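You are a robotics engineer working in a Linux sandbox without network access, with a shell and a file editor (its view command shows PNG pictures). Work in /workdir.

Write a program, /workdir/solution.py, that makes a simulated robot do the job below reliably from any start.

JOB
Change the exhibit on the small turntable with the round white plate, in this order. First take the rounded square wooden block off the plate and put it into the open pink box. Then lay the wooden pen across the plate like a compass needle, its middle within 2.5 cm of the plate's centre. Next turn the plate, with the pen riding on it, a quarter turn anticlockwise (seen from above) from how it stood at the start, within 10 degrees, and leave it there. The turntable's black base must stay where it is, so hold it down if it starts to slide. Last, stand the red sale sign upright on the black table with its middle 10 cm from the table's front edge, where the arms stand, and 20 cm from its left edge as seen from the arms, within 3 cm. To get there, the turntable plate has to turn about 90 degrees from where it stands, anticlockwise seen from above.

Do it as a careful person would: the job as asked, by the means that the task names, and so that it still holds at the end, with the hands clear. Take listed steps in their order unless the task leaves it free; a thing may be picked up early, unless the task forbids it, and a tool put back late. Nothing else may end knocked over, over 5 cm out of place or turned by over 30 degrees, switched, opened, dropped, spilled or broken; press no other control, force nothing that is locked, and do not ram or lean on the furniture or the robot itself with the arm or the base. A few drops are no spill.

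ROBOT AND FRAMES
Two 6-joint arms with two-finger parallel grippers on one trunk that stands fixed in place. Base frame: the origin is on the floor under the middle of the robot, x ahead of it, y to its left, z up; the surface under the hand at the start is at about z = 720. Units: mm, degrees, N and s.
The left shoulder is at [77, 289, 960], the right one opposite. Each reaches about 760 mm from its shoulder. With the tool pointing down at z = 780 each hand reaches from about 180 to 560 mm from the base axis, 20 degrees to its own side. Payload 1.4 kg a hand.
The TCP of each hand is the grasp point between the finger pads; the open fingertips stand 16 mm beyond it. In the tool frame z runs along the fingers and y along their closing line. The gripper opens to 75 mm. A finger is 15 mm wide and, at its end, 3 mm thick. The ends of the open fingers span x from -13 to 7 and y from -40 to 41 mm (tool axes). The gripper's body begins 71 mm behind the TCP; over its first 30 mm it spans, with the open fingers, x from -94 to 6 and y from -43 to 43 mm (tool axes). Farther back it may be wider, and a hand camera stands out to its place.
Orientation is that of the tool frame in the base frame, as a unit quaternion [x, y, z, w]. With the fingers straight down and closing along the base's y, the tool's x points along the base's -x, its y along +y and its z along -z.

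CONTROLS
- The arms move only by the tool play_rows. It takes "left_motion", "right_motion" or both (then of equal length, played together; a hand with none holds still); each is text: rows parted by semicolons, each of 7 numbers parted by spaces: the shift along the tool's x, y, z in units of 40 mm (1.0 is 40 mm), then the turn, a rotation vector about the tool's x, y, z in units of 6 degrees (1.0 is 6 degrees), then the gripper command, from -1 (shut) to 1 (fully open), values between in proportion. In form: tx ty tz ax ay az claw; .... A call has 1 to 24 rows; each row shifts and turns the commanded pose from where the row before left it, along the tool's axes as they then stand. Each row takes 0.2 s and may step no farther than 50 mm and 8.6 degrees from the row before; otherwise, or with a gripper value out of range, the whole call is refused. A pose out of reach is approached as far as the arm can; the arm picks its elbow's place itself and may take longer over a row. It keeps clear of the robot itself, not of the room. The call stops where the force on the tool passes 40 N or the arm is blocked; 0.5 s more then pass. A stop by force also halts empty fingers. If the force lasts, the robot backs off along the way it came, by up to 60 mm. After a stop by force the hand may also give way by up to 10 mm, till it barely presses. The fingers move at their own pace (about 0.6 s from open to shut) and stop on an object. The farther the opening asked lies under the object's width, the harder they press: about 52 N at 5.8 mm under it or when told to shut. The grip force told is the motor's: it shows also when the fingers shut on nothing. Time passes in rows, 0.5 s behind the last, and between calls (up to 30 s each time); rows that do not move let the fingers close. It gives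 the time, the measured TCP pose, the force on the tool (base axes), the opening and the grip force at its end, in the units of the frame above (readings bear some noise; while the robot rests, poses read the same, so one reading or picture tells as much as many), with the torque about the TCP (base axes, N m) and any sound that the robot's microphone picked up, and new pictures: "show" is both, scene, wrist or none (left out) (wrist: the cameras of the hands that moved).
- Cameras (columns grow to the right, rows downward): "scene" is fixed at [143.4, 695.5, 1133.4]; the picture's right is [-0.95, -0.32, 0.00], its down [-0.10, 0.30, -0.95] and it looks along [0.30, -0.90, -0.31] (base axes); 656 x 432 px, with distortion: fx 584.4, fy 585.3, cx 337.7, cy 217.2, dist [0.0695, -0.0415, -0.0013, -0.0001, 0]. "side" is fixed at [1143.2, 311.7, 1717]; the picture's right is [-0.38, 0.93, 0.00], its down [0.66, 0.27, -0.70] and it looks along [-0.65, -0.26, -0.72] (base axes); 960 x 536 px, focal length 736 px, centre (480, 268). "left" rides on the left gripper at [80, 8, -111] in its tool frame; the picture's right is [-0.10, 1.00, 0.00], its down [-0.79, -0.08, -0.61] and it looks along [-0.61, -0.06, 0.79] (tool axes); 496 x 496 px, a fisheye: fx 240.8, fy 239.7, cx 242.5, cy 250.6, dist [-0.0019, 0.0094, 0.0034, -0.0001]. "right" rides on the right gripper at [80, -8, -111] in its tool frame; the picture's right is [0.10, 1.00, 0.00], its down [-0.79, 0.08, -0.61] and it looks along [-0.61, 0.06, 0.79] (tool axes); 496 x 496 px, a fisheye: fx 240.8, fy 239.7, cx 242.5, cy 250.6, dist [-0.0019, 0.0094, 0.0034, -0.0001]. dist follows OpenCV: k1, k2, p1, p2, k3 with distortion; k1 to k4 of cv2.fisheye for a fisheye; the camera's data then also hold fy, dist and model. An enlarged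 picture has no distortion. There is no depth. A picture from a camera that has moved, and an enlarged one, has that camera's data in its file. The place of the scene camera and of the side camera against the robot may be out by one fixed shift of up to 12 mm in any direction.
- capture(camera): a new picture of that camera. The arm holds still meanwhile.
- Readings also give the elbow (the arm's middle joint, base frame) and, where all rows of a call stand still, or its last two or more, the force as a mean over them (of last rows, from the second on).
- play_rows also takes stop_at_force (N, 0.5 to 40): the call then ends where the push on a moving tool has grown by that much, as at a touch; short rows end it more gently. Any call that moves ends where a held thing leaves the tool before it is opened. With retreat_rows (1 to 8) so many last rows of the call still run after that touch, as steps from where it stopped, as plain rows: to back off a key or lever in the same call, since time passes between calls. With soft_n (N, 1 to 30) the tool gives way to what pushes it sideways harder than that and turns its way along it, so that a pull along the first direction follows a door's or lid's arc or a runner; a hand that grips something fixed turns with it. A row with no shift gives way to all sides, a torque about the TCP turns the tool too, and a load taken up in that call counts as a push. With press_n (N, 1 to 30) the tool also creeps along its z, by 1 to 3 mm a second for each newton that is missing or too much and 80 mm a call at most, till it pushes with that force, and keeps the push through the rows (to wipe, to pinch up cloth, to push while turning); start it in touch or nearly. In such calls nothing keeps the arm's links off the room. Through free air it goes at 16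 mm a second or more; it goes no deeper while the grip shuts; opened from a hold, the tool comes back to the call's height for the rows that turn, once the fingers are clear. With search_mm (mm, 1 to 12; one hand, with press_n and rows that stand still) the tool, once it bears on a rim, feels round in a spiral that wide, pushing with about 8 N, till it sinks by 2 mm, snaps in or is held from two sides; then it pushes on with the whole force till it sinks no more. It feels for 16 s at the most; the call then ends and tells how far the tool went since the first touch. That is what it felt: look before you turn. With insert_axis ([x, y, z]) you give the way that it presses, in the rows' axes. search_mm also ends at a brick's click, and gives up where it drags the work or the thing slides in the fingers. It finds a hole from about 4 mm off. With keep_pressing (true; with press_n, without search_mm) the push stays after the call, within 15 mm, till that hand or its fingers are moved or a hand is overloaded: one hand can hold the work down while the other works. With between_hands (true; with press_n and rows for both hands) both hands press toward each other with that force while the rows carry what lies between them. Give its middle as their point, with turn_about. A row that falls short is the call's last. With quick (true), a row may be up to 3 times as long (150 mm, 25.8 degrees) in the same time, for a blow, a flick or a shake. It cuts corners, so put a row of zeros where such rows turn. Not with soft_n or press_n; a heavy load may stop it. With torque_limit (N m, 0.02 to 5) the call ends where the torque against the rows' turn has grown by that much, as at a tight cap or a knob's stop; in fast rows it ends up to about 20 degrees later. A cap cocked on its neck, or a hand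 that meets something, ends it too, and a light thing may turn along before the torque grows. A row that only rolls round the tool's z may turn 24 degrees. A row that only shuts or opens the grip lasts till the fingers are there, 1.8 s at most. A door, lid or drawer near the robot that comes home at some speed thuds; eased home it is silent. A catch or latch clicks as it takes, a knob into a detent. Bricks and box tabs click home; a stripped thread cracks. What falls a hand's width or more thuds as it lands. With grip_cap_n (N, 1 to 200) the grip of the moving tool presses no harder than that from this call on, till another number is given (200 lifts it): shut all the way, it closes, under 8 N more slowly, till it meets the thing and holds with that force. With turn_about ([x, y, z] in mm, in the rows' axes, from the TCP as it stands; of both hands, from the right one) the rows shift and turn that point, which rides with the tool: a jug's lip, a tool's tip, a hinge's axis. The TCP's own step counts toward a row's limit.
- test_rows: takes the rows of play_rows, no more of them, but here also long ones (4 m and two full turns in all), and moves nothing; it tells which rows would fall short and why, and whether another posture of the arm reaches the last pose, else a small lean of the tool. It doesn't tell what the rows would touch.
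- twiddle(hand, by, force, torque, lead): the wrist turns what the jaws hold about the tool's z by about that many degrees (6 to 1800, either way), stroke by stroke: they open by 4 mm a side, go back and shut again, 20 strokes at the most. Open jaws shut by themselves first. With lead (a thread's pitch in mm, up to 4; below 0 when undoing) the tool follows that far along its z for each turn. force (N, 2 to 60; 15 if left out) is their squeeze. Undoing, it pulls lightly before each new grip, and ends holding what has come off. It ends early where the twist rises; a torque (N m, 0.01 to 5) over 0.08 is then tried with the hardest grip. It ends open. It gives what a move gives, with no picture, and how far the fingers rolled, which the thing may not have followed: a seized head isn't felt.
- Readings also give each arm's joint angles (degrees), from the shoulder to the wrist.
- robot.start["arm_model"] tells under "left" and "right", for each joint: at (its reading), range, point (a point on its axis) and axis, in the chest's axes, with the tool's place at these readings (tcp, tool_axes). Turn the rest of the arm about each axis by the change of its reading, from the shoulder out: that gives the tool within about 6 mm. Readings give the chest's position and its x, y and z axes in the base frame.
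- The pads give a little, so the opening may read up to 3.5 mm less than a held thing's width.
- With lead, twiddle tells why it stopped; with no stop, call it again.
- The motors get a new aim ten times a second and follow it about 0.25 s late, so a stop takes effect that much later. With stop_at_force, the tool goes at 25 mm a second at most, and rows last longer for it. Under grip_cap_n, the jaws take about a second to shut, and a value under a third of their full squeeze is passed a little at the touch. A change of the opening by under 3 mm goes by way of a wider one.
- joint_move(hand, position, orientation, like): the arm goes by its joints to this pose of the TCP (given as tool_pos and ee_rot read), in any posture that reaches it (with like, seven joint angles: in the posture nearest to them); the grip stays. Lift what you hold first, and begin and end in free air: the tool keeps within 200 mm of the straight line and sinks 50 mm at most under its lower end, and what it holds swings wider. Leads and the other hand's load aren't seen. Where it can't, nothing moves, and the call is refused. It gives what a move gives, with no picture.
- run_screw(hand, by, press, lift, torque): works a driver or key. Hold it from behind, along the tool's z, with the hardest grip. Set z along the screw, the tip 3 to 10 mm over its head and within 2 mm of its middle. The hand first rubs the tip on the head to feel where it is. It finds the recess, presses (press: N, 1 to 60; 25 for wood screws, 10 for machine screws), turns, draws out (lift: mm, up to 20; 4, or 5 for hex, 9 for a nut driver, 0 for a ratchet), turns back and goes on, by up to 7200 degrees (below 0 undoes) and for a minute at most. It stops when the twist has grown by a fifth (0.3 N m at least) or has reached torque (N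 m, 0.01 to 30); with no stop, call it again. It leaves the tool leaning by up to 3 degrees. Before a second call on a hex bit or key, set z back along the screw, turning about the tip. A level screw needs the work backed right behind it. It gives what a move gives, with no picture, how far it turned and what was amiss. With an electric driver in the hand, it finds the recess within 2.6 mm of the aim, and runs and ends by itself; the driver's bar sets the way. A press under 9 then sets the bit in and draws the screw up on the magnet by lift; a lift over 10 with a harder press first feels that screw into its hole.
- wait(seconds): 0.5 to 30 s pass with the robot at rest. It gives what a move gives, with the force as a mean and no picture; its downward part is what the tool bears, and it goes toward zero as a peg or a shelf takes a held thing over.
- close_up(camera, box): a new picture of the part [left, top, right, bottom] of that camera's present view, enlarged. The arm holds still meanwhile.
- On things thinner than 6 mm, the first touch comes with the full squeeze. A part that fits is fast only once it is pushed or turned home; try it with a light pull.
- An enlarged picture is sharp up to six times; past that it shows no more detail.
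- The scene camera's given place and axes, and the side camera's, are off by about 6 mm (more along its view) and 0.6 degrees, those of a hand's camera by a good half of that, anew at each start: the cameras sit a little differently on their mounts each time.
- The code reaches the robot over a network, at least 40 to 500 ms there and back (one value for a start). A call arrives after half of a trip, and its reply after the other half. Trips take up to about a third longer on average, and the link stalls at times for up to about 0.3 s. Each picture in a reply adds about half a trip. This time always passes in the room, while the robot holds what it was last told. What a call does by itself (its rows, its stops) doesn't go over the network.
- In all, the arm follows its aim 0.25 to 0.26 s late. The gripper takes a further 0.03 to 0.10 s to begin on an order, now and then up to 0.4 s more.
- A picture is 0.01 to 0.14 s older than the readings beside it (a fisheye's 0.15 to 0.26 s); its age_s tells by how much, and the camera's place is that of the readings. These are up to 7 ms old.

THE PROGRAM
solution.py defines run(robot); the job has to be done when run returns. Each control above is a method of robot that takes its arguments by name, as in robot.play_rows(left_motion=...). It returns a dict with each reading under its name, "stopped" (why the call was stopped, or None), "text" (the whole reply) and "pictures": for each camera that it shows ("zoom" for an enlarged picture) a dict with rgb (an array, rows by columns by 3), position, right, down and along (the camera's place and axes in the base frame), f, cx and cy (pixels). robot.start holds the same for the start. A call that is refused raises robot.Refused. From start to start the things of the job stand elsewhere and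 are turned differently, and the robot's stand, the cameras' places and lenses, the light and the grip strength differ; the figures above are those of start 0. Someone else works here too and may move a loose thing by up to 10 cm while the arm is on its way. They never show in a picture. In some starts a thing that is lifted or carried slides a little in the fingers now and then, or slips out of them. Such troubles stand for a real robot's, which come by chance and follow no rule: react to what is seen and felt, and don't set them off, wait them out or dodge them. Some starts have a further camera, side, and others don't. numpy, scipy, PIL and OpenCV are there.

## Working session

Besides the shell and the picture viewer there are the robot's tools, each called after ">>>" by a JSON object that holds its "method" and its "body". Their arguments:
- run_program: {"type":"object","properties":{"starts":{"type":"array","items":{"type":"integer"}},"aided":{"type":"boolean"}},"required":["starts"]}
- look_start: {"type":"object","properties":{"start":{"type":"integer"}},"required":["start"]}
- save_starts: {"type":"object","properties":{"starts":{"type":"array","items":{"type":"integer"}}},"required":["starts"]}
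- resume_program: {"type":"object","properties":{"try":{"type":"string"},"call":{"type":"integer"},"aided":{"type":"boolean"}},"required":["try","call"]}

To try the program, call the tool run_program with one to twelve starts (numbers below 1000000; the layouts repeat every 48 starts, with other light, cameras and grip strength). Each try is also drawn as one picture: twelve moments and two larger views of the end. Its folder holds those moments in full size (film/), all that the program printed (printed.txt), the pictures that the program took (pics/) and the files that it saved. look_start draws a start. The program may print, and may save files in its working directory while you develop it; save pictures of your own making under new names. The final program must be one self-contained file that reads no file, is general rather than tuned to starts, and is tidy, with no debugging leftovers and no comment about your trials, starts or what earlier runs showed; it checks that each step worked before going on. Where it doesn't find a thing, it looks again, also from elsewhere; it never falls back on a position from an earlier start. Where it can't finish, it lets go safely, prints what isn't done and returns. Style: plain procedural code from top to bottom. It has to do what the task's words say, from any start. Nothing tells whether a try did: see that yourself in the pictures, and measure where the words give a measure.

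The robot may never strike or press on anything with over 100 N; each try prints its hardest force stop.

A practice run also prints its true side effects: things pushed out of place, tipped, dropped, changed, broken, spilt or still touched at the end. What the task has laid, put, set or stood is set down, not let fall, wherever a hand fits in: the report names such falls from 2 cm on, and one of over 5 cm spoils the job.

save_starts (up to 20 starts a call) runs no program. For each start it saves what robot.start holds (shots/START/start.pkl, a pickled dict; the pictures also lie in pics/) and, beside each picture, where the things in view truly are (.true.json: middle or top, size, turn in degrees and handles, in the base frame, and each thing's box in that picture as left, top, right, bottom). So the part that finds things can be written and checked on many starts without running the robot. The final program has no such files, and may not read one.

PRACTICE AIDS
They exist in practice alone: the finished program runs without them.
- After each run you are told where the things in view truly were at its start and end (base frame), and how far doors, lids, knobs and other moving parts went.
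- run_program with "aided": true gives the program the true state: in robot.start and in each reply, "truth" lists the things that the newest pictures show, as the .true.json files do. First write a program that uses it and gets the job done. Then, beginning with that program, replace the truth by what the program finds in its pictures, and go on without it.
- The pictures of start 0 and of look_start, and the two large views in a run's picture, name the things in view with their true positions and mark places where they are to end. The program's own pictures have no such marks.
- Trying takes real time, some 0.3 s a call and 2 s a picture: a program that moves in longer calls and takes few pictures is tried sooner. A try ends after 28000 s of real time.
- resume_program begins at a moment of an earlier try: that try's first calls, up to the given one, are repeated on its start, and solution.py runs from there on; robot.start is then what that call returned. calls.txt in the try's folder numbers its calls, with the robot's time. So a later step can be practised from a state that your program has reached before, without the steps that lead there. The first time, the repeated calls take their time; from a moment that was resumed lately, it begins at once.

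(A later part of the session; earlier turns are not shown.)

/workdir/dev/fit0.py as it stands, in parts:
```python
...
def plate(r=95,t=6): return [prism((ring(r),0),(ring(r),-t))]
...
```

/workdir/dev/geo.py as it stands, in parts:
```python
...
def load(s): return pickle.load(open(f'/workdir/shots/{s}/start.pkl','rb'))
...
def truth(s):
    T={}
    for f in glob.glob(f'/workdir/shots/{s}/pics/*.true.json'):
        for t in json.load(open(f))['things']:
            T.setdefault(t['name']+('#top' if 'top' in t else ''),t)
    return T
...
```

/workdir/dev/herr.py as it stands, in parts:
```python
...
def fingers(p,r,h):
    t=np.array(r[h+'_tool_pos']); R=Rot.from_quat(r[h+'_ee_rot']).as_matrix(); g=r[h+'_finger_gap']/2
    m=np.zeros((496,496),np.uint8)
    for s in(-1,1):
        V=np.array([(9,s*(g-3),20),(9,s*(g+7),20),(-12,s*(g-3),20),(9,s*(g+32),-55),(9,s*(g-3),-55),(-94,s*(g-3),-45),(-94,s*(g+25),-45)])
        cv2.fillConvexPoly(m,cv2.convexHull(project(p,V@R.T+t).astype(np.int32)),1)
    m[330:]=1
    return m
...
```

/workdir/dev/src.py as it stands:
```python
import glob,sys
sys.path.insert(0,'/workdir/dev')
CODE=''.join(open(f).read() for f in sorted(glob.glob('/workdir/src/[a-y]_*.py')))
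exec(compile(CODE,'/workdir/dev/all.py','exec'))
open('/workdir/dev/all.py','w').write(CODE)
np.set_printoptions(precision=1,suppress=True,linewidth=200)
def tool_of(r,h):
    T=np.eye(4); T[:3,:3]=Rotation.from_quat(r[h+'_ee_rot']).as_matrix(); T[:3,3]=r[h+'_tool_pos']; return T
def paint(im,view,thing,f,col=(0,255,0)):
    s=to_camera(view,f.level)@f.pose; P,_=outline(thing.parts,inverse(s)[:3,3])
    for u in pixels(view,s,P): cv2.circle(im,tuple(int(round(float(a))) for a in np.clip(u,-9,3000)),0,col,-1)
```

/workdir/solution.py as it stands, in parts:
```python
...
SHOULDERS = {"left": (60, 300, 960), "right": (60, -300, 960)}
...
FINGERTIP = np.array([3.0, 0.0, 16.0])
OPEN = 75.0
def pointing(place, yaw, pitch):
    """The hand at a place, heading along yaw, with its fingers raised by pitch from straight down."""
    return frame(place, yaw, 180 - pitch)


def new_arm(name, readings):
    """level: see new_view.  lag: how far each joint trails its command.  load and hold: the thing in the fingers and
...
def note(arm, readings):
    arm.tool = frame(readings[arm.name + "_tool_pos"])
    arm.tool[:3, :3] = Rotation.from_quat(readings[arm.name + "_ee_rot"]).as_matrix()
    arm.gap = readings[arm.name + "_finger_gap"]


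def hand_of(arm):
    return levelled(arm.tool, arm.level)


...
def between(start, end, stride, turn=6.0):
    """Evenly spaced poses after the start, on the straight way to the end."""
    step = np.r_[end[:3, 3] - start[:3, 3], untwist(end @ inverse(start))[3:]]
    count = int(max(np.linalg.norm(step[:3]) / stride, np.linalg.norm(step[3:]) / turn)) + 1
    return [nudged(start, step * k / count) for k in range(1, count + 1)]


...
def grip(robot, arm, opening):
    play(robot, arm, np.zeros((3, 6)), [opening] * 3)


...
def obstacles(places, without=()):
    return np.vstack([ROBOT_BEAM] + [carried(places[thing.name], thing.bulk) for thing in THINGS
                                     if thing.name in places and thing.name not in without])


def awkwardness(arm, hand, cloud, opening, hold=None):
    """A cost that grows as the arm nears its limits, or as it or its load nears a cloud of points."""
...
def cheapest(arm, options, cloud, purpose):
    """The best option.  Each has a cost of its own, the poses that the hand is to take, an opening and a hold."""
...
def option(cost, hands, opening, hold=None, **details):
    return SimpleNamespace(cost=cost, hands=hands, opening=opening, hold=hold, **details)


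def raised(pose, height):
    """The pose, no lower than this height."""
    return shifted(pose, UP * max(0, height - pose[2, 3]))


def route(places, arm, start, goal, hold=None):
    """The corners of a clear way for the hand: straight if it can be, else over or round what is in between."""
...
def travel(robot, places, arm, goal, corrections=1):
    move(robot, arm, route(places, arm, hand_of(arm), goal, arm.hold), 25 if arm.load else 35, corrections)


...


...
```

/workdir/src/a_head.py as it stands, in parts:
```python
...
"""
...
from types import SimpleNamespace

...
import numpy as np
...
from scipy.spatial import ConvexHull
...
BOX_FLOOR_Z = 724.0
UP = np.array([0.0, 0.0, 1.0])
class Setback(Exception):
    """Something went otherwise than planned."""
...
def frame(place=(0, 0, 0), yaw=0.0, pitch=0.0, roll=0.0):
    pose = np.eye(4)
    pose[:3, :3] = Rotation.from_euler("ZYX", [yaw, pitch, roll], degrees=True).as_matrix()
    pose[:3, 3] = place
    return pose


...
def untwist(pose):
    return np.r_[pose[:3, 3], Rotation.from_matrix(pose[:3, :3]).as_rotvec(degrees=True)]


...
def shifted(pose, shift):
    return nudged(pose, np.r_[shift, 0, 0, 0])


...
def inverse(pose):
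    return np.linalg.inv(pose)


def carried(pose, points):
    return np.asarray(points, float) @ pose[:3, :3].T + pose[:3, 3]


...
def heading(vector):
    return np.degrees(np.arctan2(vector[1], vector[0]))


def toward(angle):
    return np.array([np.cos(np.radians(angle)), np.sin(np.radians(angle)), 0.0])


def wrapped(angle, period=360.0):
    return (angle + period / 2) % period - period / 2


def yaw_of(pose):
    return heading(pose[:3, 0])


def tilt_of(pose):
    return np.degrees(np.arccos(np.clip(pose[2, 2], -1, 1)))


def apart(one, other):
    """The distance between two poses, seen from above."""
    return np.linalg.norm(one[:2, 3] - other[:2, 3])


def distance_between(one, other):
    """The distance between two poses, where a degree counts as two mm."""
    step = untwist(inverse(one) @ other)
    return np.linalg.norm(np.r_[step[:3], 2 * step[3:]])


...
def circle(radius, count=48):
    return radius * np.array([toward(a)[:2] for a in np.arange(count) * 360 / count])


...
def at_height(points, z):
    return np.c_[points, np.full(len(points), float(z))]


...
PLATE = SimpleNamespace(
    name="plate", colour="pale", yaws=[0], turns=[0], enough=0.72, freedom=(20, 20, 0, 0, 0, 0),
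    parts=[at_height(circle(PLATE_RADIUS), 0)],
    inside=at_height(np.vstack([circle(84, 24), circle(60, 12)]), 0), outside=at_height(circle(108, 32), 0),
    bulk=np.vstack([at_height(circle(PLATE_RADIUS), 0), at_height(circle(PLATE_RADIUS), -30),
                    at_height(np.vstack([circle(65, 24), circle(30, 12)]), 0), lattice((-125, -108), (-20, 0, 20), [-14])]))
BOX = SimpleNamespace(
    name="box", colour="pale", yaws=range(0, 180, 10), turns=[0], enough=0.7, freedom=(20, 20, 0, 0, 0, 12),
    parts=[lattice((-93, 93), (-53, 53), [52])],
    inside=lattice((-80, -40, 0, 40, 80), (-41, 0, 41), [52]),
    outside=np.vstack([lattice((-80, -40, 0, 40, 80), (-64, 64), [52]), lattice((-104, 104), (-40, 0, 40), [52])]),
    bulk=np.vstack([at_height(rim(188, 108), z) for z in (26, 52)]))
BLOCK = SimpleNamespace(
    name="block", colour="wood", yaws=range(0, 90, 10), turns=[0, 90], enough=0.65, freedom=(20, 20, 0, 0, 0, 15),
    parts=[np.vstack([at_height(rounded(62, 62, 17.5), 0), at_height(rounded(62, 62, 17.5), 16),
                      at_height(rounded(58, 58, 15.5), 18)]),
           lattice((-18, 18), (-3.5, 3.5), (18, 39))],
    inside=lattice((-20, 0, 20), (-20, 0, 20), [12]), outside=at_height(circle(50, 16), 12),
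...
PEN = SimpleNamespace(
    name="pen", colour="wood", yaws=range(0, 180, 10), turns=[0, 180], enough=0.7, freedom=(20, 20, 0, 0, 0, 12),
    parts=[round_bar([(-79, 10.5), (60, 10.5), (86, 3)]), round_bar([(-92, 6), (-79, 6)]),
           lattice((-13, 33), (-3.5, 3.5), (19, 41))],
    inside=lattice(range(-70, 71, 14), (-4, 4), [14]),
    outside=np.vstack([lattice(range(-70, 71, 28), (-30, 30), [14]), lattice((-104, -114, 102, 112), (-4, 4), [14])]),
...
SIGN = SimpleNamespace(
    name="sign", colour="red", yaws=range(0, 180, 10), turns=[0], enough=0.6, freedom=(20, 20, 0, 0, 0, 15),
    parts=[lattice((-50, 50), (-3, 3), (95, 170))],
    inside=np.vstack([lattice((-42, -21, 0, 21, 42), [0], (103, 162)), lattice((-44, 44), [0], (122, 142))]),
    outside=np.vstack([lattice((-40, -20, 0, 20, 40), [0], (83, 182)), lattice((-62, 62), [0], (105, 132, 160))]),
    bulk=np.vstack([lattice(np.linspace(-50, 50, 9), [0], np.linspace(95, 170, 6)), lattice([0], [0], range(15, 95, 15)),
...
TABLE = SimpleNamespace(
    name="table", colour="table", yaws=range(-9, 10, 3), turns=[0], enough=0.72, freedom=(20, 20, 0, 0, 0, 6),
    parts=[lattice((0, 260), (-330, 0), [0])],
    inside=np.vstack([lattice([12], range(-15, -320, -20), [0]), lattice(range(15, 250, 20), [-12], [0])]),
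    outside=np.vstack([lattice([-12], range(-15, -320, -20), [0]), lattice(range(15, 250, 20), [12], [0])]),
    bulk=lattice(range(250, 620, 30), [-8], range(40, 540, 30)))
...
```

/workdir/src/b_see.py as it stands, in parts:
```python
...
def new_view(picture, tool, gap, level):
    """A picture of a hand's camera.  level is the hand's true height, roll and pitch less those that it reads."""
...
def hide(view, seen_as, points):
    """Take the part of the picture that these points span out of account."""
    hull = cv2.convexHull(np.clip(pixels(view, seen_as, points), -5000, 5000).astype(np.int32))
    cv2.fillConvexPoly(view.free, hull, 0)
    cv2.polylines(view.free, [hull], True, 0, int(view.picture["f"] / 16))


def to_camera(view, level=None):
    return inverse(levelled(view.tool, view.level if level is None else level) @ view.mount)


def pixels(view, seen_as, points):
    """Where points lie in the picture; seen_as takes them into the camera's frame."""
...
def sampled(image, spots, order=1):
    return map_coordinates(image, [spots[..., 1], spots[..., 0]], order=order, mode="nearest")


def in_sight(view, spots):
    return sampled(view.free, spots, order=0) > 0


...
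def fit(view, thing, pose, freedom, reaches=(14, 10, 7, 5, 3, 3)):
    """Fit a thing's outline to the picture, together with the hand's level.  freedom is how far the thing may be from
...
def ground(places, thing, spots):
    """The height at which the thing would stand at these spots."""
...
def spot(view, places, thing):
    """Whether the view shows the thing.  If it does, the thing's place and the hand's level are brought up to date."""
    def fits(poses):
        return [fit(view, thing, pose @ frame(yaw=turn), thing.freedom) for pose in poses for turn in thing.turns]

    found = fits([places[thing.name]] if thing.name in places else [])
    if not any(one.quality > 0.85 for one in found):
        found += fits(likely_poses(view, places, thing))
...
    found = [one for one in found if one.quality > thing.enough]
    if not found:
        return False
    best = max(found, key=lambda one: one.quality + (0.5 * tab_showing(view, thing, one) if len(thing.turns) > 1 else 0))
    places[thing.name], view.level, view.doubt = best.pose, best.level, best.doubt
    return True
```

```bash
cd /workdir; ls src; cat > src/d_job.py <<'E'


# ---------------------------------------------------------------- looking for things

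PARKED = {"left": pointing((340, 210, 970), 0, 15), "right": pointing((310, -310, 960), 0, 15)}
LOOKOUTS = {
    "left": [pointing((355, 200, 980), 0, 3), pointing((380, 150, 990), 0, 50), pointing((340, 90, 985), -20, 8),
             pointing((420, 230, 985), -25, 30), pointing((330, 270, 980), 10, 3), pointing((430, 40, 990), -10, 55)],
    "right": [pointing((340, -260, 950), 0, 8), pointing((380, -370, 980), 0, 12), pointing((350, -140, 960), 25, 12),
              pointing((420, -250, 985), -10, 30), pointing((290, -340, 950), -20, 3)],
}


def look(robot, places, arm, things=(), closer=None):
    """Take a picture with the hand's camera, enlarged round some points if they are given, level it by the plate and
    look for things in it.  The view's "found" names those that it shows."""
    reply = robot.capture(camera=arm.name)
    note(arm, reply)
    view = new_view(reply["pictures"][arm.name], arm.tool, arm.gap, arm.level)
    if closer is not None:
        spots = np.clip(pixels(view, to_camera(view), closer), 0, np.array(view.free.shape[::-1]) - 1)
        box = [int(value) for value in (*spots.min(axis=0), *spots.max(axis=0))]
        view = new_view(robot.close_up(camera=arm.name, box=box)["pictures"]["zoom"], arm.tool, arm.gap, arm.level)
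    if arm.load:
        find_in_hand(view, arm)
    view.found = [thing.name for thing in (PLATE, *things) if spot(view, places, thing)]
    arm.level = view.level
    return view


def find_in_hand(view, arm):
    """Bring the load's pose in the fingers up to date, since it may have slid, and blank it out of the view."""
    hand, doubt = hand_of(arm), view.doubt
    view.doubt = np.eye(3) * 1e-4
    found = [fit(view, arm.load, shifted(hand @ arm.hold, -drop * UP), (6, 2, 6, 4, 10, 5)) for drop in (0, 9, 18, 27)]
    best = max(found, key=lambda one: one.quality - 0.002 * distance_between(one.pose, hand @ arm.hold))
    if best.quality > 0.5:
        arm.hold = inverse(hand) @ best.pose
    view.doubt = doubt
    hide(view, inverse(view.mount) @ arm.hold, np.vstack(arm.load.parts))


def locate(robot, places, arm, thing, also=()):
    """Look for a thing from where the hand is, then from one lookout after the other."""
    for lookout in [None] + LOOKOUTS[arm.name]:
        if lookout is not None:
            travel(robot, places, arm, lookout, corrections=0)
        if thing.name in look(robot, places, arm, (*also, thing)).found:
            return
    raise Setback(f"the {thing.name} isn't to be seen")


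# ---------------------------------------------------------------- taking things and setting them down

TAB_GRIPS = {"block": SimpleNamespace(point=(0, 0, 22), pitches=(35, 30, 40, 25, 20)),
             "pen": SimpleNamespace(point=(3, 0, 24), pitches=(25, 30, 35, 20, 40, 45))}


def backed(hand, back, rise):
    return shifted(hand, rise * UP - back * hand[:3, 2])


def tab_grasps(pose, thing):
    """Ways to pinch the tab on top of the block or the pen."""
    tab = TAB_GRIPS[thing.name]
    for yaw in yaw_of(pose), yaw_of(pose) + 180:
        for rank, pitch in enumerate(tab.pitches):
            hand = pointing(carried(pose, tab.point), yaw, pitch) @ frame(-FINGERTIP)
            hover = backed(hand, 25, 45)
            yield option(3 * rank, [hand, hover], 45, hover=hover, start=hand, end=hand)


def board_grasps(pose):
    """Ways to take the sign by its board.  A far sign can only be reached askew: the hand then goes a little to the
    side, and comes back while the fingers shut and swing the board in between them."""
    for yaw in range(-120, 121, 5):
        skew = np.radians(wrapped(yaw - yaw_of(pose), 180))
        for pitch in range(15, 86, 5):
            end = pointing(carried(pose, (0, 0, 136)) - 10 * np.sin(np.radians(pitch)) * toward(yaw), yaw, pitch)
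            start = shifted(end, 25 * np.sin(skew) * toward(yaw + 90))
            hover = backed(start, 75, 25)
            if abs(np.degrees(skew)) < 56:
                yield option(1.2 * abs(np.degrees(skew)) + 0.3 * pitch, [start, shifted(end, 22 * UP), hover], OPEN,
                             hover=hover, start=start, end=end)


def pick_up(robot, places, arm, thing):
    """Go to a thing, see that it is still there, take it and lift it clear."""
    locate(robot, places, arm, thing)
    for _ in range(6):
        grasps = list(board_grasps(places["sign"]) if thing is SIGN else tab_grasps(places[thing.name], thing))
        for grasp in grasps:
            grasp.cost += min(distance_between(grasp.hover, hand_of(arm)) / 8, 8)
        grasp = cheapest(arm, grasps, obstacles(places, without=[thing.name]), f"the {thing.name}")
        if distance_between(grasp.hover, hand_of(arm)) < 30:
            break
        travel(robot, places, arm, grasp.hover)
        locate(robot, places, arm, thing)
    else:
        raise Setback(f"the {thing.name} doesn't stay in one place")
    move(robot, arm, [backed(grasp.start, 55, 10) if thing is SIGN else shifted(grasp.start, 25 * UP)], 20, 1, grasp.opening)
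    move(robot, arm, [grasp.start], 10, 2)
    if thing is SIGN:
        move(robot, arm, [grasp.end], max(distance_between(grasp.start, grasp.end), 1) / 12, opening=6)
    grip(robot, arm, 0)
    if not 3 < arm.gap < 12:
        raise Setback(f"the fingers missed the {thing.name}")
    pose = places.pop(thing.name)
    if thing is SIGN:
        pose = frame(pose[:3, 3], yaw_of(grasp.end) + 180)
    arm.load, arm.hold = thing, inverse(hand_of(arm)) @ pose
    move(robot, arm, [shifted(hand_of(arm), (25 if thing is SIGN else 40) * UP)], 10, 1)
    check_hold(robot, places, arm)


def check_hold(robot, places, arm, things=()):
    if arm.gap < 3:
        raise Setback(f"the {arm.load.name} slipped out of the fingers")
    return look(robot, places, arm, things)


def plan_set_down(places, arm, spot_at, yaw_cost, rise, without):
    """The hand's best pose for standing its load on a spot.  yaw_cost rates the load's and the hand's headings."""
    options = []
    for yaw in range(-180, 180, 5):
        hand = frame(spot_at, yaw) @ inverse(arm.hold)
        options.append(option(yaw_cost(yaw, heading(np.cross(hand[:3, 1], UP))), [hand, shifted(hand, rise * UP)], 45))
    return cheapest(arm, options, obstacles(places, without), f"the place for the {arm.load.name}").hands


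def set_down(robot, places, arm, hand):
    """Lower the load until it stands, let go of it and draw back."""
    thing = arm.load
    move(robot, arm, [shifted(hand, 12 * UP)], 15, 1)
    move(robot, arm, [shifted(hand, -3 * UP)], 6, 1)
    if arm.gap < 3:
        raise Setback(f"the {thing.name} slipped out of the fingers")
    places[thing.name] = hand @ arm.hold
    arm.load = arm.hold = None
    grip(robot, arm, OPEN if thing is SIGN else 45)
    move(robot, arm, [backed(hand_of(arm), 10, 70)], 15)


def let_go(robot, places, arm):
    """After a setback: lower whatever is still held onto what is under it, open the hand and lift it clear."""
    if arm.load:
        thing, pose = arm.load, hand_of(arm) @ arm.hold
        fall = max(0, carried(pose, thing.bulk)[:, 2].min() - ground(places, thing, pose[:3, 3]))
        places[thing.name] = frame(np.r_[pose[:2, 3], ground(places, thing, pose[:3, 3])], yaw_of(pose))
        arm.load = arm.hold = None
        if arm.gap > 3:
            with suppress(Setback):
                move(robot, arm, [shifted(hand_of(arm), -fall * UP)], 8)
    with suppress(Setback):
        grip(robot, arm, OPEN if arm.opening > 0 or hand_of(arm)[2, 3] > 830 else 45)
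        move(robot, arm, [raised(hand_of(arm), min(hand_of(arm)[2, 3] + 80, 950))], 15)
        grip(robot, arm, OPEN)


# ---------------------------------------------------------------- the plate

LETTERING_RADII = np.arange(66, 90, 0.5)


def plate_viewpoint(places, arm):
    """A pose from which the hand's camera sees the whole plate below the fingers."""
    centre = places["plate"][:3, 3]
    yaw = heading(centre - arm.shoulder)
    return pointing(centre + 10 * toward(yaw) + 135 * UP, yaw, 25)


def read_plate(robot, places, arm, viewpoint, things=()):
    """A close view of the plate.  Its "lettering" is the print on the plate's border, unrolled by half degrees."""
    travel(robot, places, arm, viewpoint)
    grip(robot, arm, OPEN)
    look(robot, places, arm)
    view = look(robot, places, arm, things, closer=carried(places["plate"], at_height(circle(118), 0)))
    if "plate" not in view.found:
        raise Setback("the plate isn't to be seen")
    rings = at_height(np.vstack([circle(radius, 720) for radius in LETTERING_RADII]), 0) + places["plate"][:3, 3]
    spots = pixels(view, to_camera(view), rings).reshape(len(LETTERING_RADII), 720, 2)
    grey = gaussian_filter(sampled(view.colours["grey"], spots), 1, mode=("nearest", "wrap"))
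    paper = grey_closing(grey, size=(11, 9), mode=("nearest", "wrap"))
    covered = (sampled(view.colours["wood"], spots) > 0.5) | ~in_sight(view, spots)
    ink = np.minimum(1 - grey / paper, 0.15) * ~grey_dilation(covered, size=(9, 9), mode=("nearest", "wrap"))
    view.lettering = ink - gaussian_filter(ink, (0, 8), mode="wrap")
    return view


def lettering_turn(before, after):
    """By how much the print has turned from one close view to another, or None where no match stands out."""
    spectra = np.fft.rfft(after.lettering) * np.fft.rfft(before.lettering).conj()
    match = np.fft.irfft(spectra.sum(axis=0))
    best = np.argmax(match)
    rival = np.roll(match, -best)[10:-10].max()
    return wrapped(best / 2) if match[best] > 1.4 * rival else None


def push_plate_round(robot, places, arm, angle, press):
    """Turn the plate with the shut fingertips laid on it beside the pen, pressed on by so many mm."""
    centre = places["plate"][:3, 3]
    inward = heading(arm.shoulder - centre)

    def tips_at(bearing, pitch, height=0.0):
        return pointing(centre + 70 * toward(bearing) + height * UP, inward + 180, pitch) @ frame(-FINGERTIP)

    options = []
    for offset in range(-170, 181, 10):
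        first = inward + offset - angle
        if abs(np.sin(np.radians(first - yaw_of(places["pen"])))) > 0.6:
            options += [option(abs(offset) / 5 + pitch / 5, [tips_at(first + angle * k / 3, pitch, 5) for k in range(4)],
                               0, first=first, pitch=pitch) for pitch in (20, 30, 40)]
    stroke = cheapest(arm, options, obstacles(places, without=["plate", "pen"]), "the plate")
    grip(robot, arm, 0)
    travel(robot, places, arm, tips_at(stroke.first, stroke.pitch, 60), corrections=0)
    move(robot, arm, [tips_at(stroke.first, stroke.pitch, 6)], 12, 2)
    touched = heading(carried(hand_of(arm), FINGERTIP) - centre)
    move(robot, arm, [shifted(hand_of(arm), -(6 + press) * UP)], 4)
    for _ in range(3):
        tips = carried(hand_of(arm), FINGERTIP) - centre
        left = wrapped(touched + angle - heading(tips))
        if abs(left) > 1.5:
            bearings = np.linspace(0, left, int(abs(left) / 6) + 2)[1:] + heading(tips)
            move(robot, arm, [tips_at(bearing, stroke.pitch, tips[2]) for bearing in bearings])
    move(robot, arm, [shifted(hand_of(arm), (press + 70) * UP)], 8)


# ---------------------------------------------------------------- the four steps

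def survey(robot, places, arms):
    """Find what stands on the table, and note how the plate stands before anything is touched."""
    left, right = arms["left"], arms["right"]
    travel(robot, places, right, LOOKOUTS["right"][0], corrections=0)
    look(robot, places, right, [BOX])
    for lookout in LOOKOUTS["left"][:2]:
        travel(robot, places, left, lookout, corrections=0)
        look(robot, places, left, [thing for thing in (TABLE, PEN, SIGN) if thing.name not in places])
    for thing in PLATE, SIGN, TABLE:
        if thing.name not in places:
            locate(robot, places, left, thing)
    viewpoint = plate_viewpoint(places, left)
    first = read_plate(robot, places, left, viewpoint, [BLOCK])
    first.viewpoint, first.centre = viewpoint, places["plate"].copy()
    travel(robot, places, left, PARKED["left"], corrections=0)
    return first


def box_the_block(robot, places, arm):
    locate(robot, places, arm, BOX)
    pick_up(robot, places, arm, BLOCK)
    for _ in range(4):
        box = places["box"]
        ahead = heading(box[:3, 3] - arm.shoulder) / 2
        hand, hover = plan_set_down(places, arm, np.r_[box[:2, 3], BOX_FLOOR_Z],
                                    lambda _, yaw: abs(wrapped(yaw - ahead)) / 3, 85, ["box"])
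        if distance_between(hover, hand_of(arm)) < 25:
            break
        travel(robot, places, arm, hover)
        if "box" not in check_hold(robot, places, arm, [BOX]).found:
            locate(robot, places, arm, BOX)
    else:
        raise Setback("the box doesn't stay in one place")
    set_down(robot, places, arm, hand)
    locate(robot, places, arm, BLOCK, also=[BOX])
    if (np.abs(carried(inverse(places["box"]), places["block"][:3, 3])[:2]) > (75, 35)).any():
        raise Setback("the block isn't in the box")


def lay_the_pen(robot, places, arm, first):
    pick_up(robot, places, arm, PEN)
    ahead = heading(places["plate"][:3, 3] - arm.shoulder)
    for _ in range(4):
        hand, hover = plan_set_down(places, arm, places["plate"][:3, 3], lambda _, yaw: abs(wrapped(yaw - ahead)) / 2, 35, [])
        if distance_between(hover, hand_of(arm)) < 25:
            break
        travel(robot, places, arm, hover)
        check_hold(robot, places, arm)
    set_down(robot, places, arm, hand)
    if "pen" not in read_plate(robot, places, arm, first.viewpoint, [PEN]).found or apart(places["pen"], places["plate"]) > 16:
        raise Setback("the pen isn't in the middle of the plate")


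def turn_the_plate(robot, places, arm, first):
    press, turned, pen_yaw = 7.0, 0.0, yaw_of(places["pen"])
    for _ in range(7):
        view = read_plate(robot, places, arm, first.viewpoint, [PEN])
        by_pen = turned + wrapped(yaw_of(places["pen"]) - pen_yaw, 180)
        by_print = lettering_turn(first, view)
        turned, pen_yaw = by_pen if by_print is None else by_print, yaw_of(places["pen"])
        print(f"the plate has turned by {turned:.1f} degrees")
        if abs(turned - 90) < 4:
            return
        push_plate_round(robot, places, arm, wrapped(90 - turned), press)
    raise Setback("the plate doesn't come round to a quarter turn")


def sign_goal(places):
    return carried(places["table"], (100, -200, 0))


def move_the_sign(robot, places, arm):
    facing = yaw_of(places["table"]) + 90
    pick_up(robot, places, arm, SIGN)
    goal = sign_goal(places)
    for _ in range(12):
        hand, hover = plan_set_down(places, arm, goal, lambda yaw, _: abs(wrapped(yaw - facing)), 22, [])
        if distance_between(hover, hand_of(arm)) < 15:
            break
        corners = route(places, arm, hand_of(arm), hover, arm.hold)
        move(robot, arm, between(hand_of(arm), corners[0], 130, 40)[:1], 20, 1)
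        check_hold(robot, places, arm)
    set_down(robot, places, arm, hand)
    travel(robot, places, arm, pointing(goal + (70, 20, 270), 0, 3))
    view = look(robot, places, arm, [TABLE, SIGN])
    print(view.found, "sign off by", places["sign"][:3, 3] - sign_goal(places))


def attempt(robot, places, arm, step, *details):
    """Try a step until it has worked, a few times at the most."""
    for _ in range(4):
        try:
            step(robot, places, arm, *details)
            return True
        except Setback as setback:
            print("setback:", setback)
            let_go(robot, places, arm)
    return False


def run(robot):
    arms = {name: new_arm(name, robot.start) for name in SHOULDERS}
    left, right = arms["left"], arms["right"]
    places = {}
    first = survey(robot, places, arms)
    attempt(robot, places, right, box_the_block)
    travel(robot, places, right, PARKED["right"], corrections=0)
    attempt(robot, places, left, lay_the_pen, first)
    attempt(robot, places, left, turn_the_plate, first)
    attempt(robot, places, left, move_the_sign)
E
python - <<'E'
p='/workdir/src/a_head.py'; s=open(p).read()
s=s.replace("from types import SimpleNamespace","from contextlib import suppress\nfrom types import SimpleNamespace")
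s=s.replace("from scipy.ndimage import gaussian_filter1d, map_coordinates","from scipy.ndimage import gaussian_filter, gaussian_filter1d, grey_closing, grey_dilation, map_coordinates")
open(p,'w').write(s)
E
cat > dev/tail.py <<'E'


# ---------------------------------------------------------------- development recorder
import pickle as _pk, sys as _sys, traceback as _tb, time as _time
np.set_printoptions(precision=1, suppress=True, linewidth=200)
_LOG, _TXT, _TRUE = [], [], {}
_NAMES = {'wooden soap bar': 'block', 'gift box': 'box', 'wooden pen': 'pen', 'turntable plate': 'plate', 'sale sign': 'sign'}
def _stack():
    return '>'.join(f.name for f in _tb.extract_stack() if f.name[0] not in '_<' and f.name in globals() and f.name not in ('run', 'attempt', 'follow', 'play', 'look'))
def _say(*a): _TXT.append(' '.join(str(x) for x in a))
_print = print
def print(*a): _print(*a); _say('##', *a)
class _Rec:
    def __init__(self, robot): self.r = robot; self.start = robot.start; self.Refused = robot.Refused; self.n = 0
    def __getattr__(self, name):
        def call(**kw):
            rep = getattr(self.r, name)(**kw); self.n += 1; _TRUE['n'] = self.n
            _LOG.append((name, kw, {k: v for k, v in rep.items() if k != 'text'}))
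            if name in ('capture', 'close_up'):
                _TRUE['now'] = {_NAMES[t['name']]: t for t in rep.get('truth', []) if t['name'] in _NAMES and 'centre' in t}
            return rep
        return call
_spot, _move, _look, _run, _fih = spot, move, look, run, find_in_hand
def spot(view, places, thing):
    ok = _spot(view, places, thing); t = _TRUE.get('now', {}).get(thing.name)
    o = '    %s %s' % (thing.name, 'q%.2f' % getattr(view, 'quality', 0))
    if ok: o += ' at %s yaw %.0f tilt %.0f' % (places[thing.name][:3, 3], yaw_of(places[thing.name]), tilt_of(places[thing.name]))
    else: o += ' NOT FOUND'
    if t: o += '  TRUE %s yaw %s tilt %s %s' % (t['centre'], t.get('yaw'), t.get('tilt'), t.get('now', ''))
    _say(o); return ok
def find_in_hand(view, arm):
    old = hand_of(arm) @ arm.hold; r = _fih(view, arm); new = hand_of(arm) @ arm.hold; t = _TRUE.get('now', {}).get(arm.load.name)
    _say('    held q%.2f' % getattr(view, 'quality', 0), new[:3, 3], 'yaw %.0f tilt %.0f' % (yaw_of(new), tilt_of(new)), 'change', untwist(inverse(old) @ new), 'TRUE', t and (t['centre'], t.get('yaw'), t.get('tilt')))
    return r
def look(robot, places, arm, *a, **k):
    _say(_TRUE.get('n', 0) + 1, 'LOOK', _stack()); v = _look(robot, places, arm, *a, **k); _say('    level', v.level); return v
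def move(robot, arm, goals, *a, **k):
    n = _TRUE.get('n', 0)
    try: _move(robot, arm, goals, *a, **k)
    finally:
        H = hand_of(arm); g = goals[-1]; e = np.r_[H[:3, 3] - g[:3, 3], untwist(H @ inverse(g))[3:]]
        _say('%d-%d' % (n + 1, _TRUE.get('n', 0)), arm.name[0], _stack(), len(goals), g[:3, 3].round().astype(int), 'y%.0f p%.0f' % (heading(np.cross(g[:3, 1], UP)), np.degrees(np.arccos(-g[2, 2]))), 'err', e[:3], '%.1f' % np.linalg.norm(e[3:]), 'gap', arm.gap, 'F', np.round(_LOG[-1][2][arm.name + '_wrist_force']).astype(int))
def run(robot):
    t0 = _time.process_time()
    try: _run(_Rec(robot))
    except Exception: _print(_tb.format_exc()[-1200:])
    _print('calls', len(_LOG), 'pictures', sum(c[0] != 'play_rows' for c in _LOG), 'cpu %.0f' % (_time.process_time() - t0))
    _pk.dump((robot.start, _LOG), open('log.pkl', 'wb')); open('trace.txt', 'w').write('\n'.join(_TXT) + '\n')
E
cat > dev/build.sh <<'E'
#!/bin/sh
cd /workdir; cat src/[a-y]_*.py > solution.py
[ "$1" = dev ] && cat dev/tail.py >> solution.py
python -m py_compile solution.py && rm -rf __pycache__; wc -l solution.py
E
chmod +x dev/build.sh
python - <<'E'
p='/workdir/src/b_see.py'; s=open(p).read()
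s=s.replace("    found = [one for one in found if one.quality > thing.enough]\n","    view.quality = max([one.quality for one in found] + [0])\n    found = [one for one in found if one.quality > thing.enough]\n")
open(p,'w').write(s)
p='/workdir/src/d_job.py'; s=open(p).read()
s=s.replace("    if best.quality > 0.5:\n","    view.quality = best.quality\n    if best.quality > 0.5:\n")
open(p,'w').write(s)
E
dev/build.sh dev
cat > dev/t_plan.py <<'E'
exec(open('/workdir/dev/src.py').read())
import geo,time
def yp(g): return '%4.0f/%2.0f'%(heading(np.cross(g[:3,1],UP)),np.degrees(np.arccos(-g[2,2])))
def world(s):
    T=geo.truth(s); pc=np.array(T['show turntable top#top']['top'],float)
    f=lambda n,z,dy=0: frame((*T[n]['centre'][:2],z),T[n]['yaw']+dy)
    return {'plate':frame((*pc[:2],762)),'table':frame((pc[0]-220,pc[1]+420,720)),'box':f('gift box',720),'pen':f('wooden pen',720),'block':f('wooden soap bar',762),'sign':f('sale sign',720)}
if __name__=='__main__':
  for s in map(int,sys.argv[1:]):
    P=world(s); d=geo.load(s); L,R=new_arm('left',d),new_arm('right',d); o=[]; t0=time.time()
    def worst(arm,hands,cloud,op,hold=None): return max(awkwardness(arm,h,cloud,op,hold) for h in hands)
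    def way(arm,a,b):
        c=route(P,arm,a,b,arm.hold); hs=[h for x,y in zip([a]+c,c) for h in between(x,y,20,10)]
        return 'r%d(%.0f)'%(len(c),worst(arm,hs,obstacles(P),max(arm.gap,arm.opening),arm.hold))
    try:
        vp=plate_viewpoint(P,L); o.append('view '+way(L,LOOKOUTS['left'][1],vp))
        for arm,th in((R,BLOCK),(L,PEN),(L,SIGN)):
            arm.gap=arm.opening=75; arm.load=arm.hold=None
            cl=obstacles(P,[th.name]); g=cheapest(arm,list(board_grasps(P['sign']) if th is SIGN else tab_grasps(P[th.name],th)),cl,th.name)
            o.append('| %s %s(%.0f) %s'%(th.name,yp(g.end),worst(arm,g.hands,cl,g.opening),way(arm,vp if th is SIGN else PARKED[arm.name],g.hover)))
            pose=P.pop(th.name)
            if th is SIGN: pose=frame(pose[:3,3],yaw_of(g.end)+180)
            arm.load,arm.hold,arm.gap,arm.opening=th,inverse(g.end)@pose,6,0
            if th is BLOCK: hand,hover=plan_set_down(P,arm,np.r_[P['box'][:2,3],724],lambda _,y:abs(wrapped(y-heading(P['box'][:3,3]-arm.shoulder)/2))/3,85,['box'])
            if th is PEN: hand,hover=plan_set_down(P,arm,P['plate'][:3,3],lambda _,y:abs(wrapped(y-heading(P['plate'][:3,3]-arm.shoulder)))/2,35,[])
            if th is SIGN: hand,hover=plan_set_down(P,arm,sign_goal(P),lambda y,_:abs(wrapped(y+90)),22,[])
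            o.append('> %s(%.0f) %s'%(yp(hand),worst(arm,[hand,hover],obstacles(P,['box']),45),way(arm,shifted(g.end,(25 if th is SIGN else 40)*UP),hover)))
            P[th.name]=hand@arm.hold
            if th is PEN: P['pen']=P['pen']@frame(yaw=90)
    except Setback as e: o.append('FAIL '+str(e))
    print(s,*o,'%.0fs'%(time.time()-t0))
E
time python dev/t_plan.py $(seq 0 47)
```

```text
a_head.py
b_see.py
c_arm.py
970 solution.py
0 view r1(0) | block   90/35(6) r1(0) >  -45/35(1) r1(0) | pen    0/25(0) r1(0) >  -45/25(4) r3(0) | sign  -90/75(1) r2(2) >  -85/75(0) r3(10) 1s
1 view r1(0) | block   90/35(6) r1(0) >    0/35(0) r1(0) | pen    0/25(0) r1(0) >  -45/25(4) r3(0) | sign  -90/65(0) r2(0) >  -90/65(0) r2(22) 1s
2 view r1(0) | block   90/35(6) r1(0) >   65/35(0) r1(0) FAIL the left arm has no clear way to pen 0s
3 view r1(19) | block   90/35(6) r1(0) >   30/35(0) r1(0) FAIL the left arm has no clear way to pen 1s
4 view r1(0) | block   90/35(6) r1(0) >   65/35(1) r1(0) | pen    0/45(77) r1(10) >  -30/45(10) r3(14) | sign  -80/85(0) r2(0) FAIL the left arm has no clear way to the place for the sign 1s
5 view r1(0) | block   90/35(6) r1(0) >   50/35(0) r1(0) | pen    0/25(0) r1(0) >  -45/25(4) r3(0) | sign  -70/65(2) r2(4) >  -90/65(0) r1(2) 1s
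6 view r1(0) | block   90/35(6) r1(0) >  -40/35(1) r1(1) | pen    0/20(45) r1(22) >  -45/20(5) r3(11) | sign  -90/40(2) r2(2) >  -90/40(0) r1(0) 2s
7 view r1(0) | block   90/35(6) r1(0) >   75/35(0) r1(0) | pen    0/25(1) r1(0) >  -45/25(4) r2(7) | sign  -60/25(4) r2(4) >  -90/25(0) r1(0) 1s
8 view r1(0) | block   90/35(6) r1(0) >   10/35(0) r1(0) | pen    0/25(0) r1(0) >  -45/25(4) r3(0) | sign  -50/85(1) r2(5) >  -60/85(19) r1(5) 1s
9 view r1(0) | block   90/35(6) r1(0) >   65/35(0) r1(0) | pen    0/20(0) r1(0) >  -30/20(5) r3(3) | sign  -65/85(3) r1(3) FAIL the left arm has no clear way to the place for the sign 1s
10 view r1(0) | block   90/35(6) r1(0) >   40/35(0) r1(0) | pen    0/25(0) r1(0) >  -45/25(4) r3(0) | sign  -60/85(0) r1(4) FAIL the left arm has no clear way to the place for the sign 1s
11 view r1(0) | block   90/35(6) r1(0) >    5/35(0) r1(0) | pen    0/25(0) r1(0) >  -45/25(4) r3(0) | sign   45/80(3) r1(3) >  -75/80(10) r2(10) 2s
12 view r1(0) | block   90/35(6) r1(0) >   60/35(0) r1(0) | pen    0/20(31) r1(13) >  -45/20(5) r3(5) | sign  -85/55(0) r2(0) >  -90/55(0) r2(0) 1s
13 view r1(19) | block   90/35(6) r1(0) >    0/35(0) r1(0) | pen    0/20(0) r1(0) >  -45/20(5) r3(1) | sign  -70/45(4) r1(12) >  -90/45(0) r1(1) 2s
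14 view r1(0) | block   90/35(6) r1(0) >   -5/35(0) r1(0) | pen    0/20(7) r1(0) >  -45/20(5) r3(0) | sign   45/75(0) r1(0) >  -85/75(0) r1(0) 1s
15 view r1(0) | block   90/35(6) r1(0) >   50/35(0) r1(0) | pen    0/25(0) r1(0) >  -45/25(4) r3(0) | sign  -50/85(0) r1(3) >  -75/85(53) r2(54) 2s
16 view r1(0) | block   90/35(6) r1(0) >  -10/35(1) r1(0) | pen    0/25(0) r1(0) >  -45/25(4) r3(0) | sign  -80/80(0) r3(1) >  -75/80(10) r2(14) 2s
17 view r1(0) | block   90/35(6) r1(0) >   50/35(0) r1(0) | pen    0/25(0) r1(0) >  -45/25(4) r3(0) | sign  -90/85(2) r2(4) >  -75/85(53) r3(53) 2s
18 view r1(19) | block   90/35(6) r1(0) >   60/35(0) r1(0) | pen    0/25(0) r1(0) >  -45/25(4) r3(0) | sign  -55/50(0) r2(3) >  -90/50(0) r1(0) 2s
19 view r1(0) | block   90/35(6) r1(0) >    0/35(0) r1(0) | pen    0/25(3) r1(0) >  -45/25(4) r3(0) | sign   55/45(0) r1(0) >  -90/45(0) r1(0) 1s
20 FAIL the left arm has no clear way to where it has to go 1s
21 view r1(0) | block   90/35(6) r1(0) >    0/35(0) r1(0) | pen    0/25(0) r1(0) >  -45/25(4) r3(0) | sign  -35/70(0) r1(0) >  -80/70(0) r2(0) 1s
22 view r1(19) | block   90/35(6) r1(0) >   60/35(0) r1(0) | pen    0/25(0) r1(0) >  -45/25(4) r3(0) | sign  -65/85(1) r1(0) >  -80/85(29) r3(8) 2s
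23 view r1(28) | block   90/35(6) r1(0) >   -5/35(0) r1(0) | pen    0/25(0) r1(0) >  -45/25(4) r3(0) | sign  -50/45(1) r2(4) >  -90/45(0) r1(0) 2s
24 view r1(28) | block   90/35(6) r1(0) >    0/35(0) r1(0) | pen    0/25(0) r1(0) >  -45/25(4) r3(0) | sign   35/75(0) r1(0) >  -85/75(0) r1(0) 2s
25 FAIL the left arm has no clear way to where it has to go 1s
26 view r1(19) | block   90/35(6) r1(0) >   45/35(0) r1(0) FAIL the left arm has no clear way to pen 1s
27 view r1(19) | block   90/35(6) r1(0) >   -5/35(1) r1(0) | pen    0/20(24) r1(8) >  -45/20(5) r3(2) | sign  -55/35(1) r2(1) >  -90/35(0) r1(0) 2s
28 view r1(0) | block   90/35(6) r1(0) >  -30/35(0) r1(0) | pen    0/20(0) r1(0) >  -45/20(5) r3(0) | sign  -65/65(5) r2(1) >  -90/65(0) r1(1) 1s
29 view r1(0) | block   90/35(6) r1(0) >   65/35(0) r1(0) | pen    0/20(24) r1(8) >  -45/20(5) r3(2) | sign  -85/35(2) r3(8) >  -90/35(0) r1(0) 1s
30 view r1(19) | block   90/35(6) r1(0) >  -40/35(0) r1(0) | pen    0/25(0) r1(0) >  -45/25(4) r3(0) | sign  -90/70(0) r2(0) >  -90/70(0) r3(10) 2s
31 view r1(0) | block   90/35(6) r1(0) >   30/35(0) r2(0) | pen    0/25(0) r1(0) >  -45/25(4) r3(0) | sign  -45/80(1) r1(1) >  -75/80(10) r2(10) 2s
32 view r1(0) | block   90/35(6) r1(0) >    0/35(0) r1(0) | pen    0/25(0) r1(0) >  -45/25(4) r3(0) | sign  -60/50(2) r2(2) >  -90/50(0) r1(0) 1s
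33 view r1(0) | block   90/35(6) r1(0) >    0/35(0) r1(0) FAIL the left arm has no clear way to pen 0s
34 FAIL the left arm has no clear way to where it has to go 1s
35 view r1(0) | block   90/35(6) r1(0) >  -10/35(1) r1(0) FAIL the left arm has no clear way to pen 0s
36 view r1(19) | block   90/35(6) r1(0) >  -10/35(0) r1(0) | pen    0/25(0) r1(0) >  -45/25(4) r3(0) | sign  -70/65(0) r2(0) >  -90/65(0) r1(0) 2s
37 FAIL the left arm has no clear way to where it has to go 1s
38 view r1(0) | block   90/35(6) r1(0) >   40/35(0) r1(0) | pen    0/25(87) r1(1) >  -45/25(4) r3(8) | sign   50/40(0) r1(0) >  -90/40(0) r1(0) 1s
39 view r1(0) | block   90/35(6) r1(0) >   -5/35(0) r1(0) | pen    0/20(51) r1(26) >  -45/20(5) r2(10) | sign  -70/65(0) r2(0) >  -80/65(0) r1(1) 2s
40 view r1(19) | block   90/35(6) r1(0) >   -5/35(0) r1(0) | pen    0/25(0) r1(0) >  -45/25(4) r3(0) | sign  -65/85(2) r1(3) >  -80/85(29) r2(8) 2s
41 view r1(0) | block   90/35(6) r1(0) >    0/35(0) r1(0) | pen    0/25(0) r1(0) >  -45/25(4) r3(0) | sign  -45/80(0) r2(1) >  -60/80(0) r1(0) 1s
42 view r1(0) | block   90/35(6) r1(0) >    0/35(0) r1(0) FAIL the left arm has no clear way to pen 0s
43 view r1(0) | block   90/35(6) r1(0) >   65/35(0) r1(0) | pen    0/25(0) r1(0) >  -45/25(4) r3(0) | sign  -70/85(0) r1(2) >  -75/85(53) r2(53) 2s
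44 view r1(0) | block   90/35(6) r1(0) >    5/35(0) r1(0) | pen    0/25(0) r1(0) >  -45/25(4) r3(0) | sign   35/80(0) r1(0) >  -60/80(0) r1(0) 1s
45 view r1(0) | block   90/35(6) r1(0) >    0/35(4) r1(0) | pen    0/25(0) r1(0) >  -45/25(4) r3(0) | sign  -85/70(0) r2(4) >  -90/70(0) r2(3) 2s
46 view r1(0) | block   90/35(6) r1(0) >    0/35(1) r1(0) | pen    0/20(14) r1(3) >  -45/20(5) r3(0) | sign   50/70(0) r1(0) >  -75/70(0) r1(0) 1s
47 view r1(19) | block   90/35(6) r1(0) >   45/35(0) r1(0) | pen    0/25(0) r1(0) >  -45/25(4) r3(0) | sign  -50/40(1) r2(4) >  -90/40(0) r1(0) 2s
real	1m13.820s
user	1m13.351s
sys	0m0.225s
```

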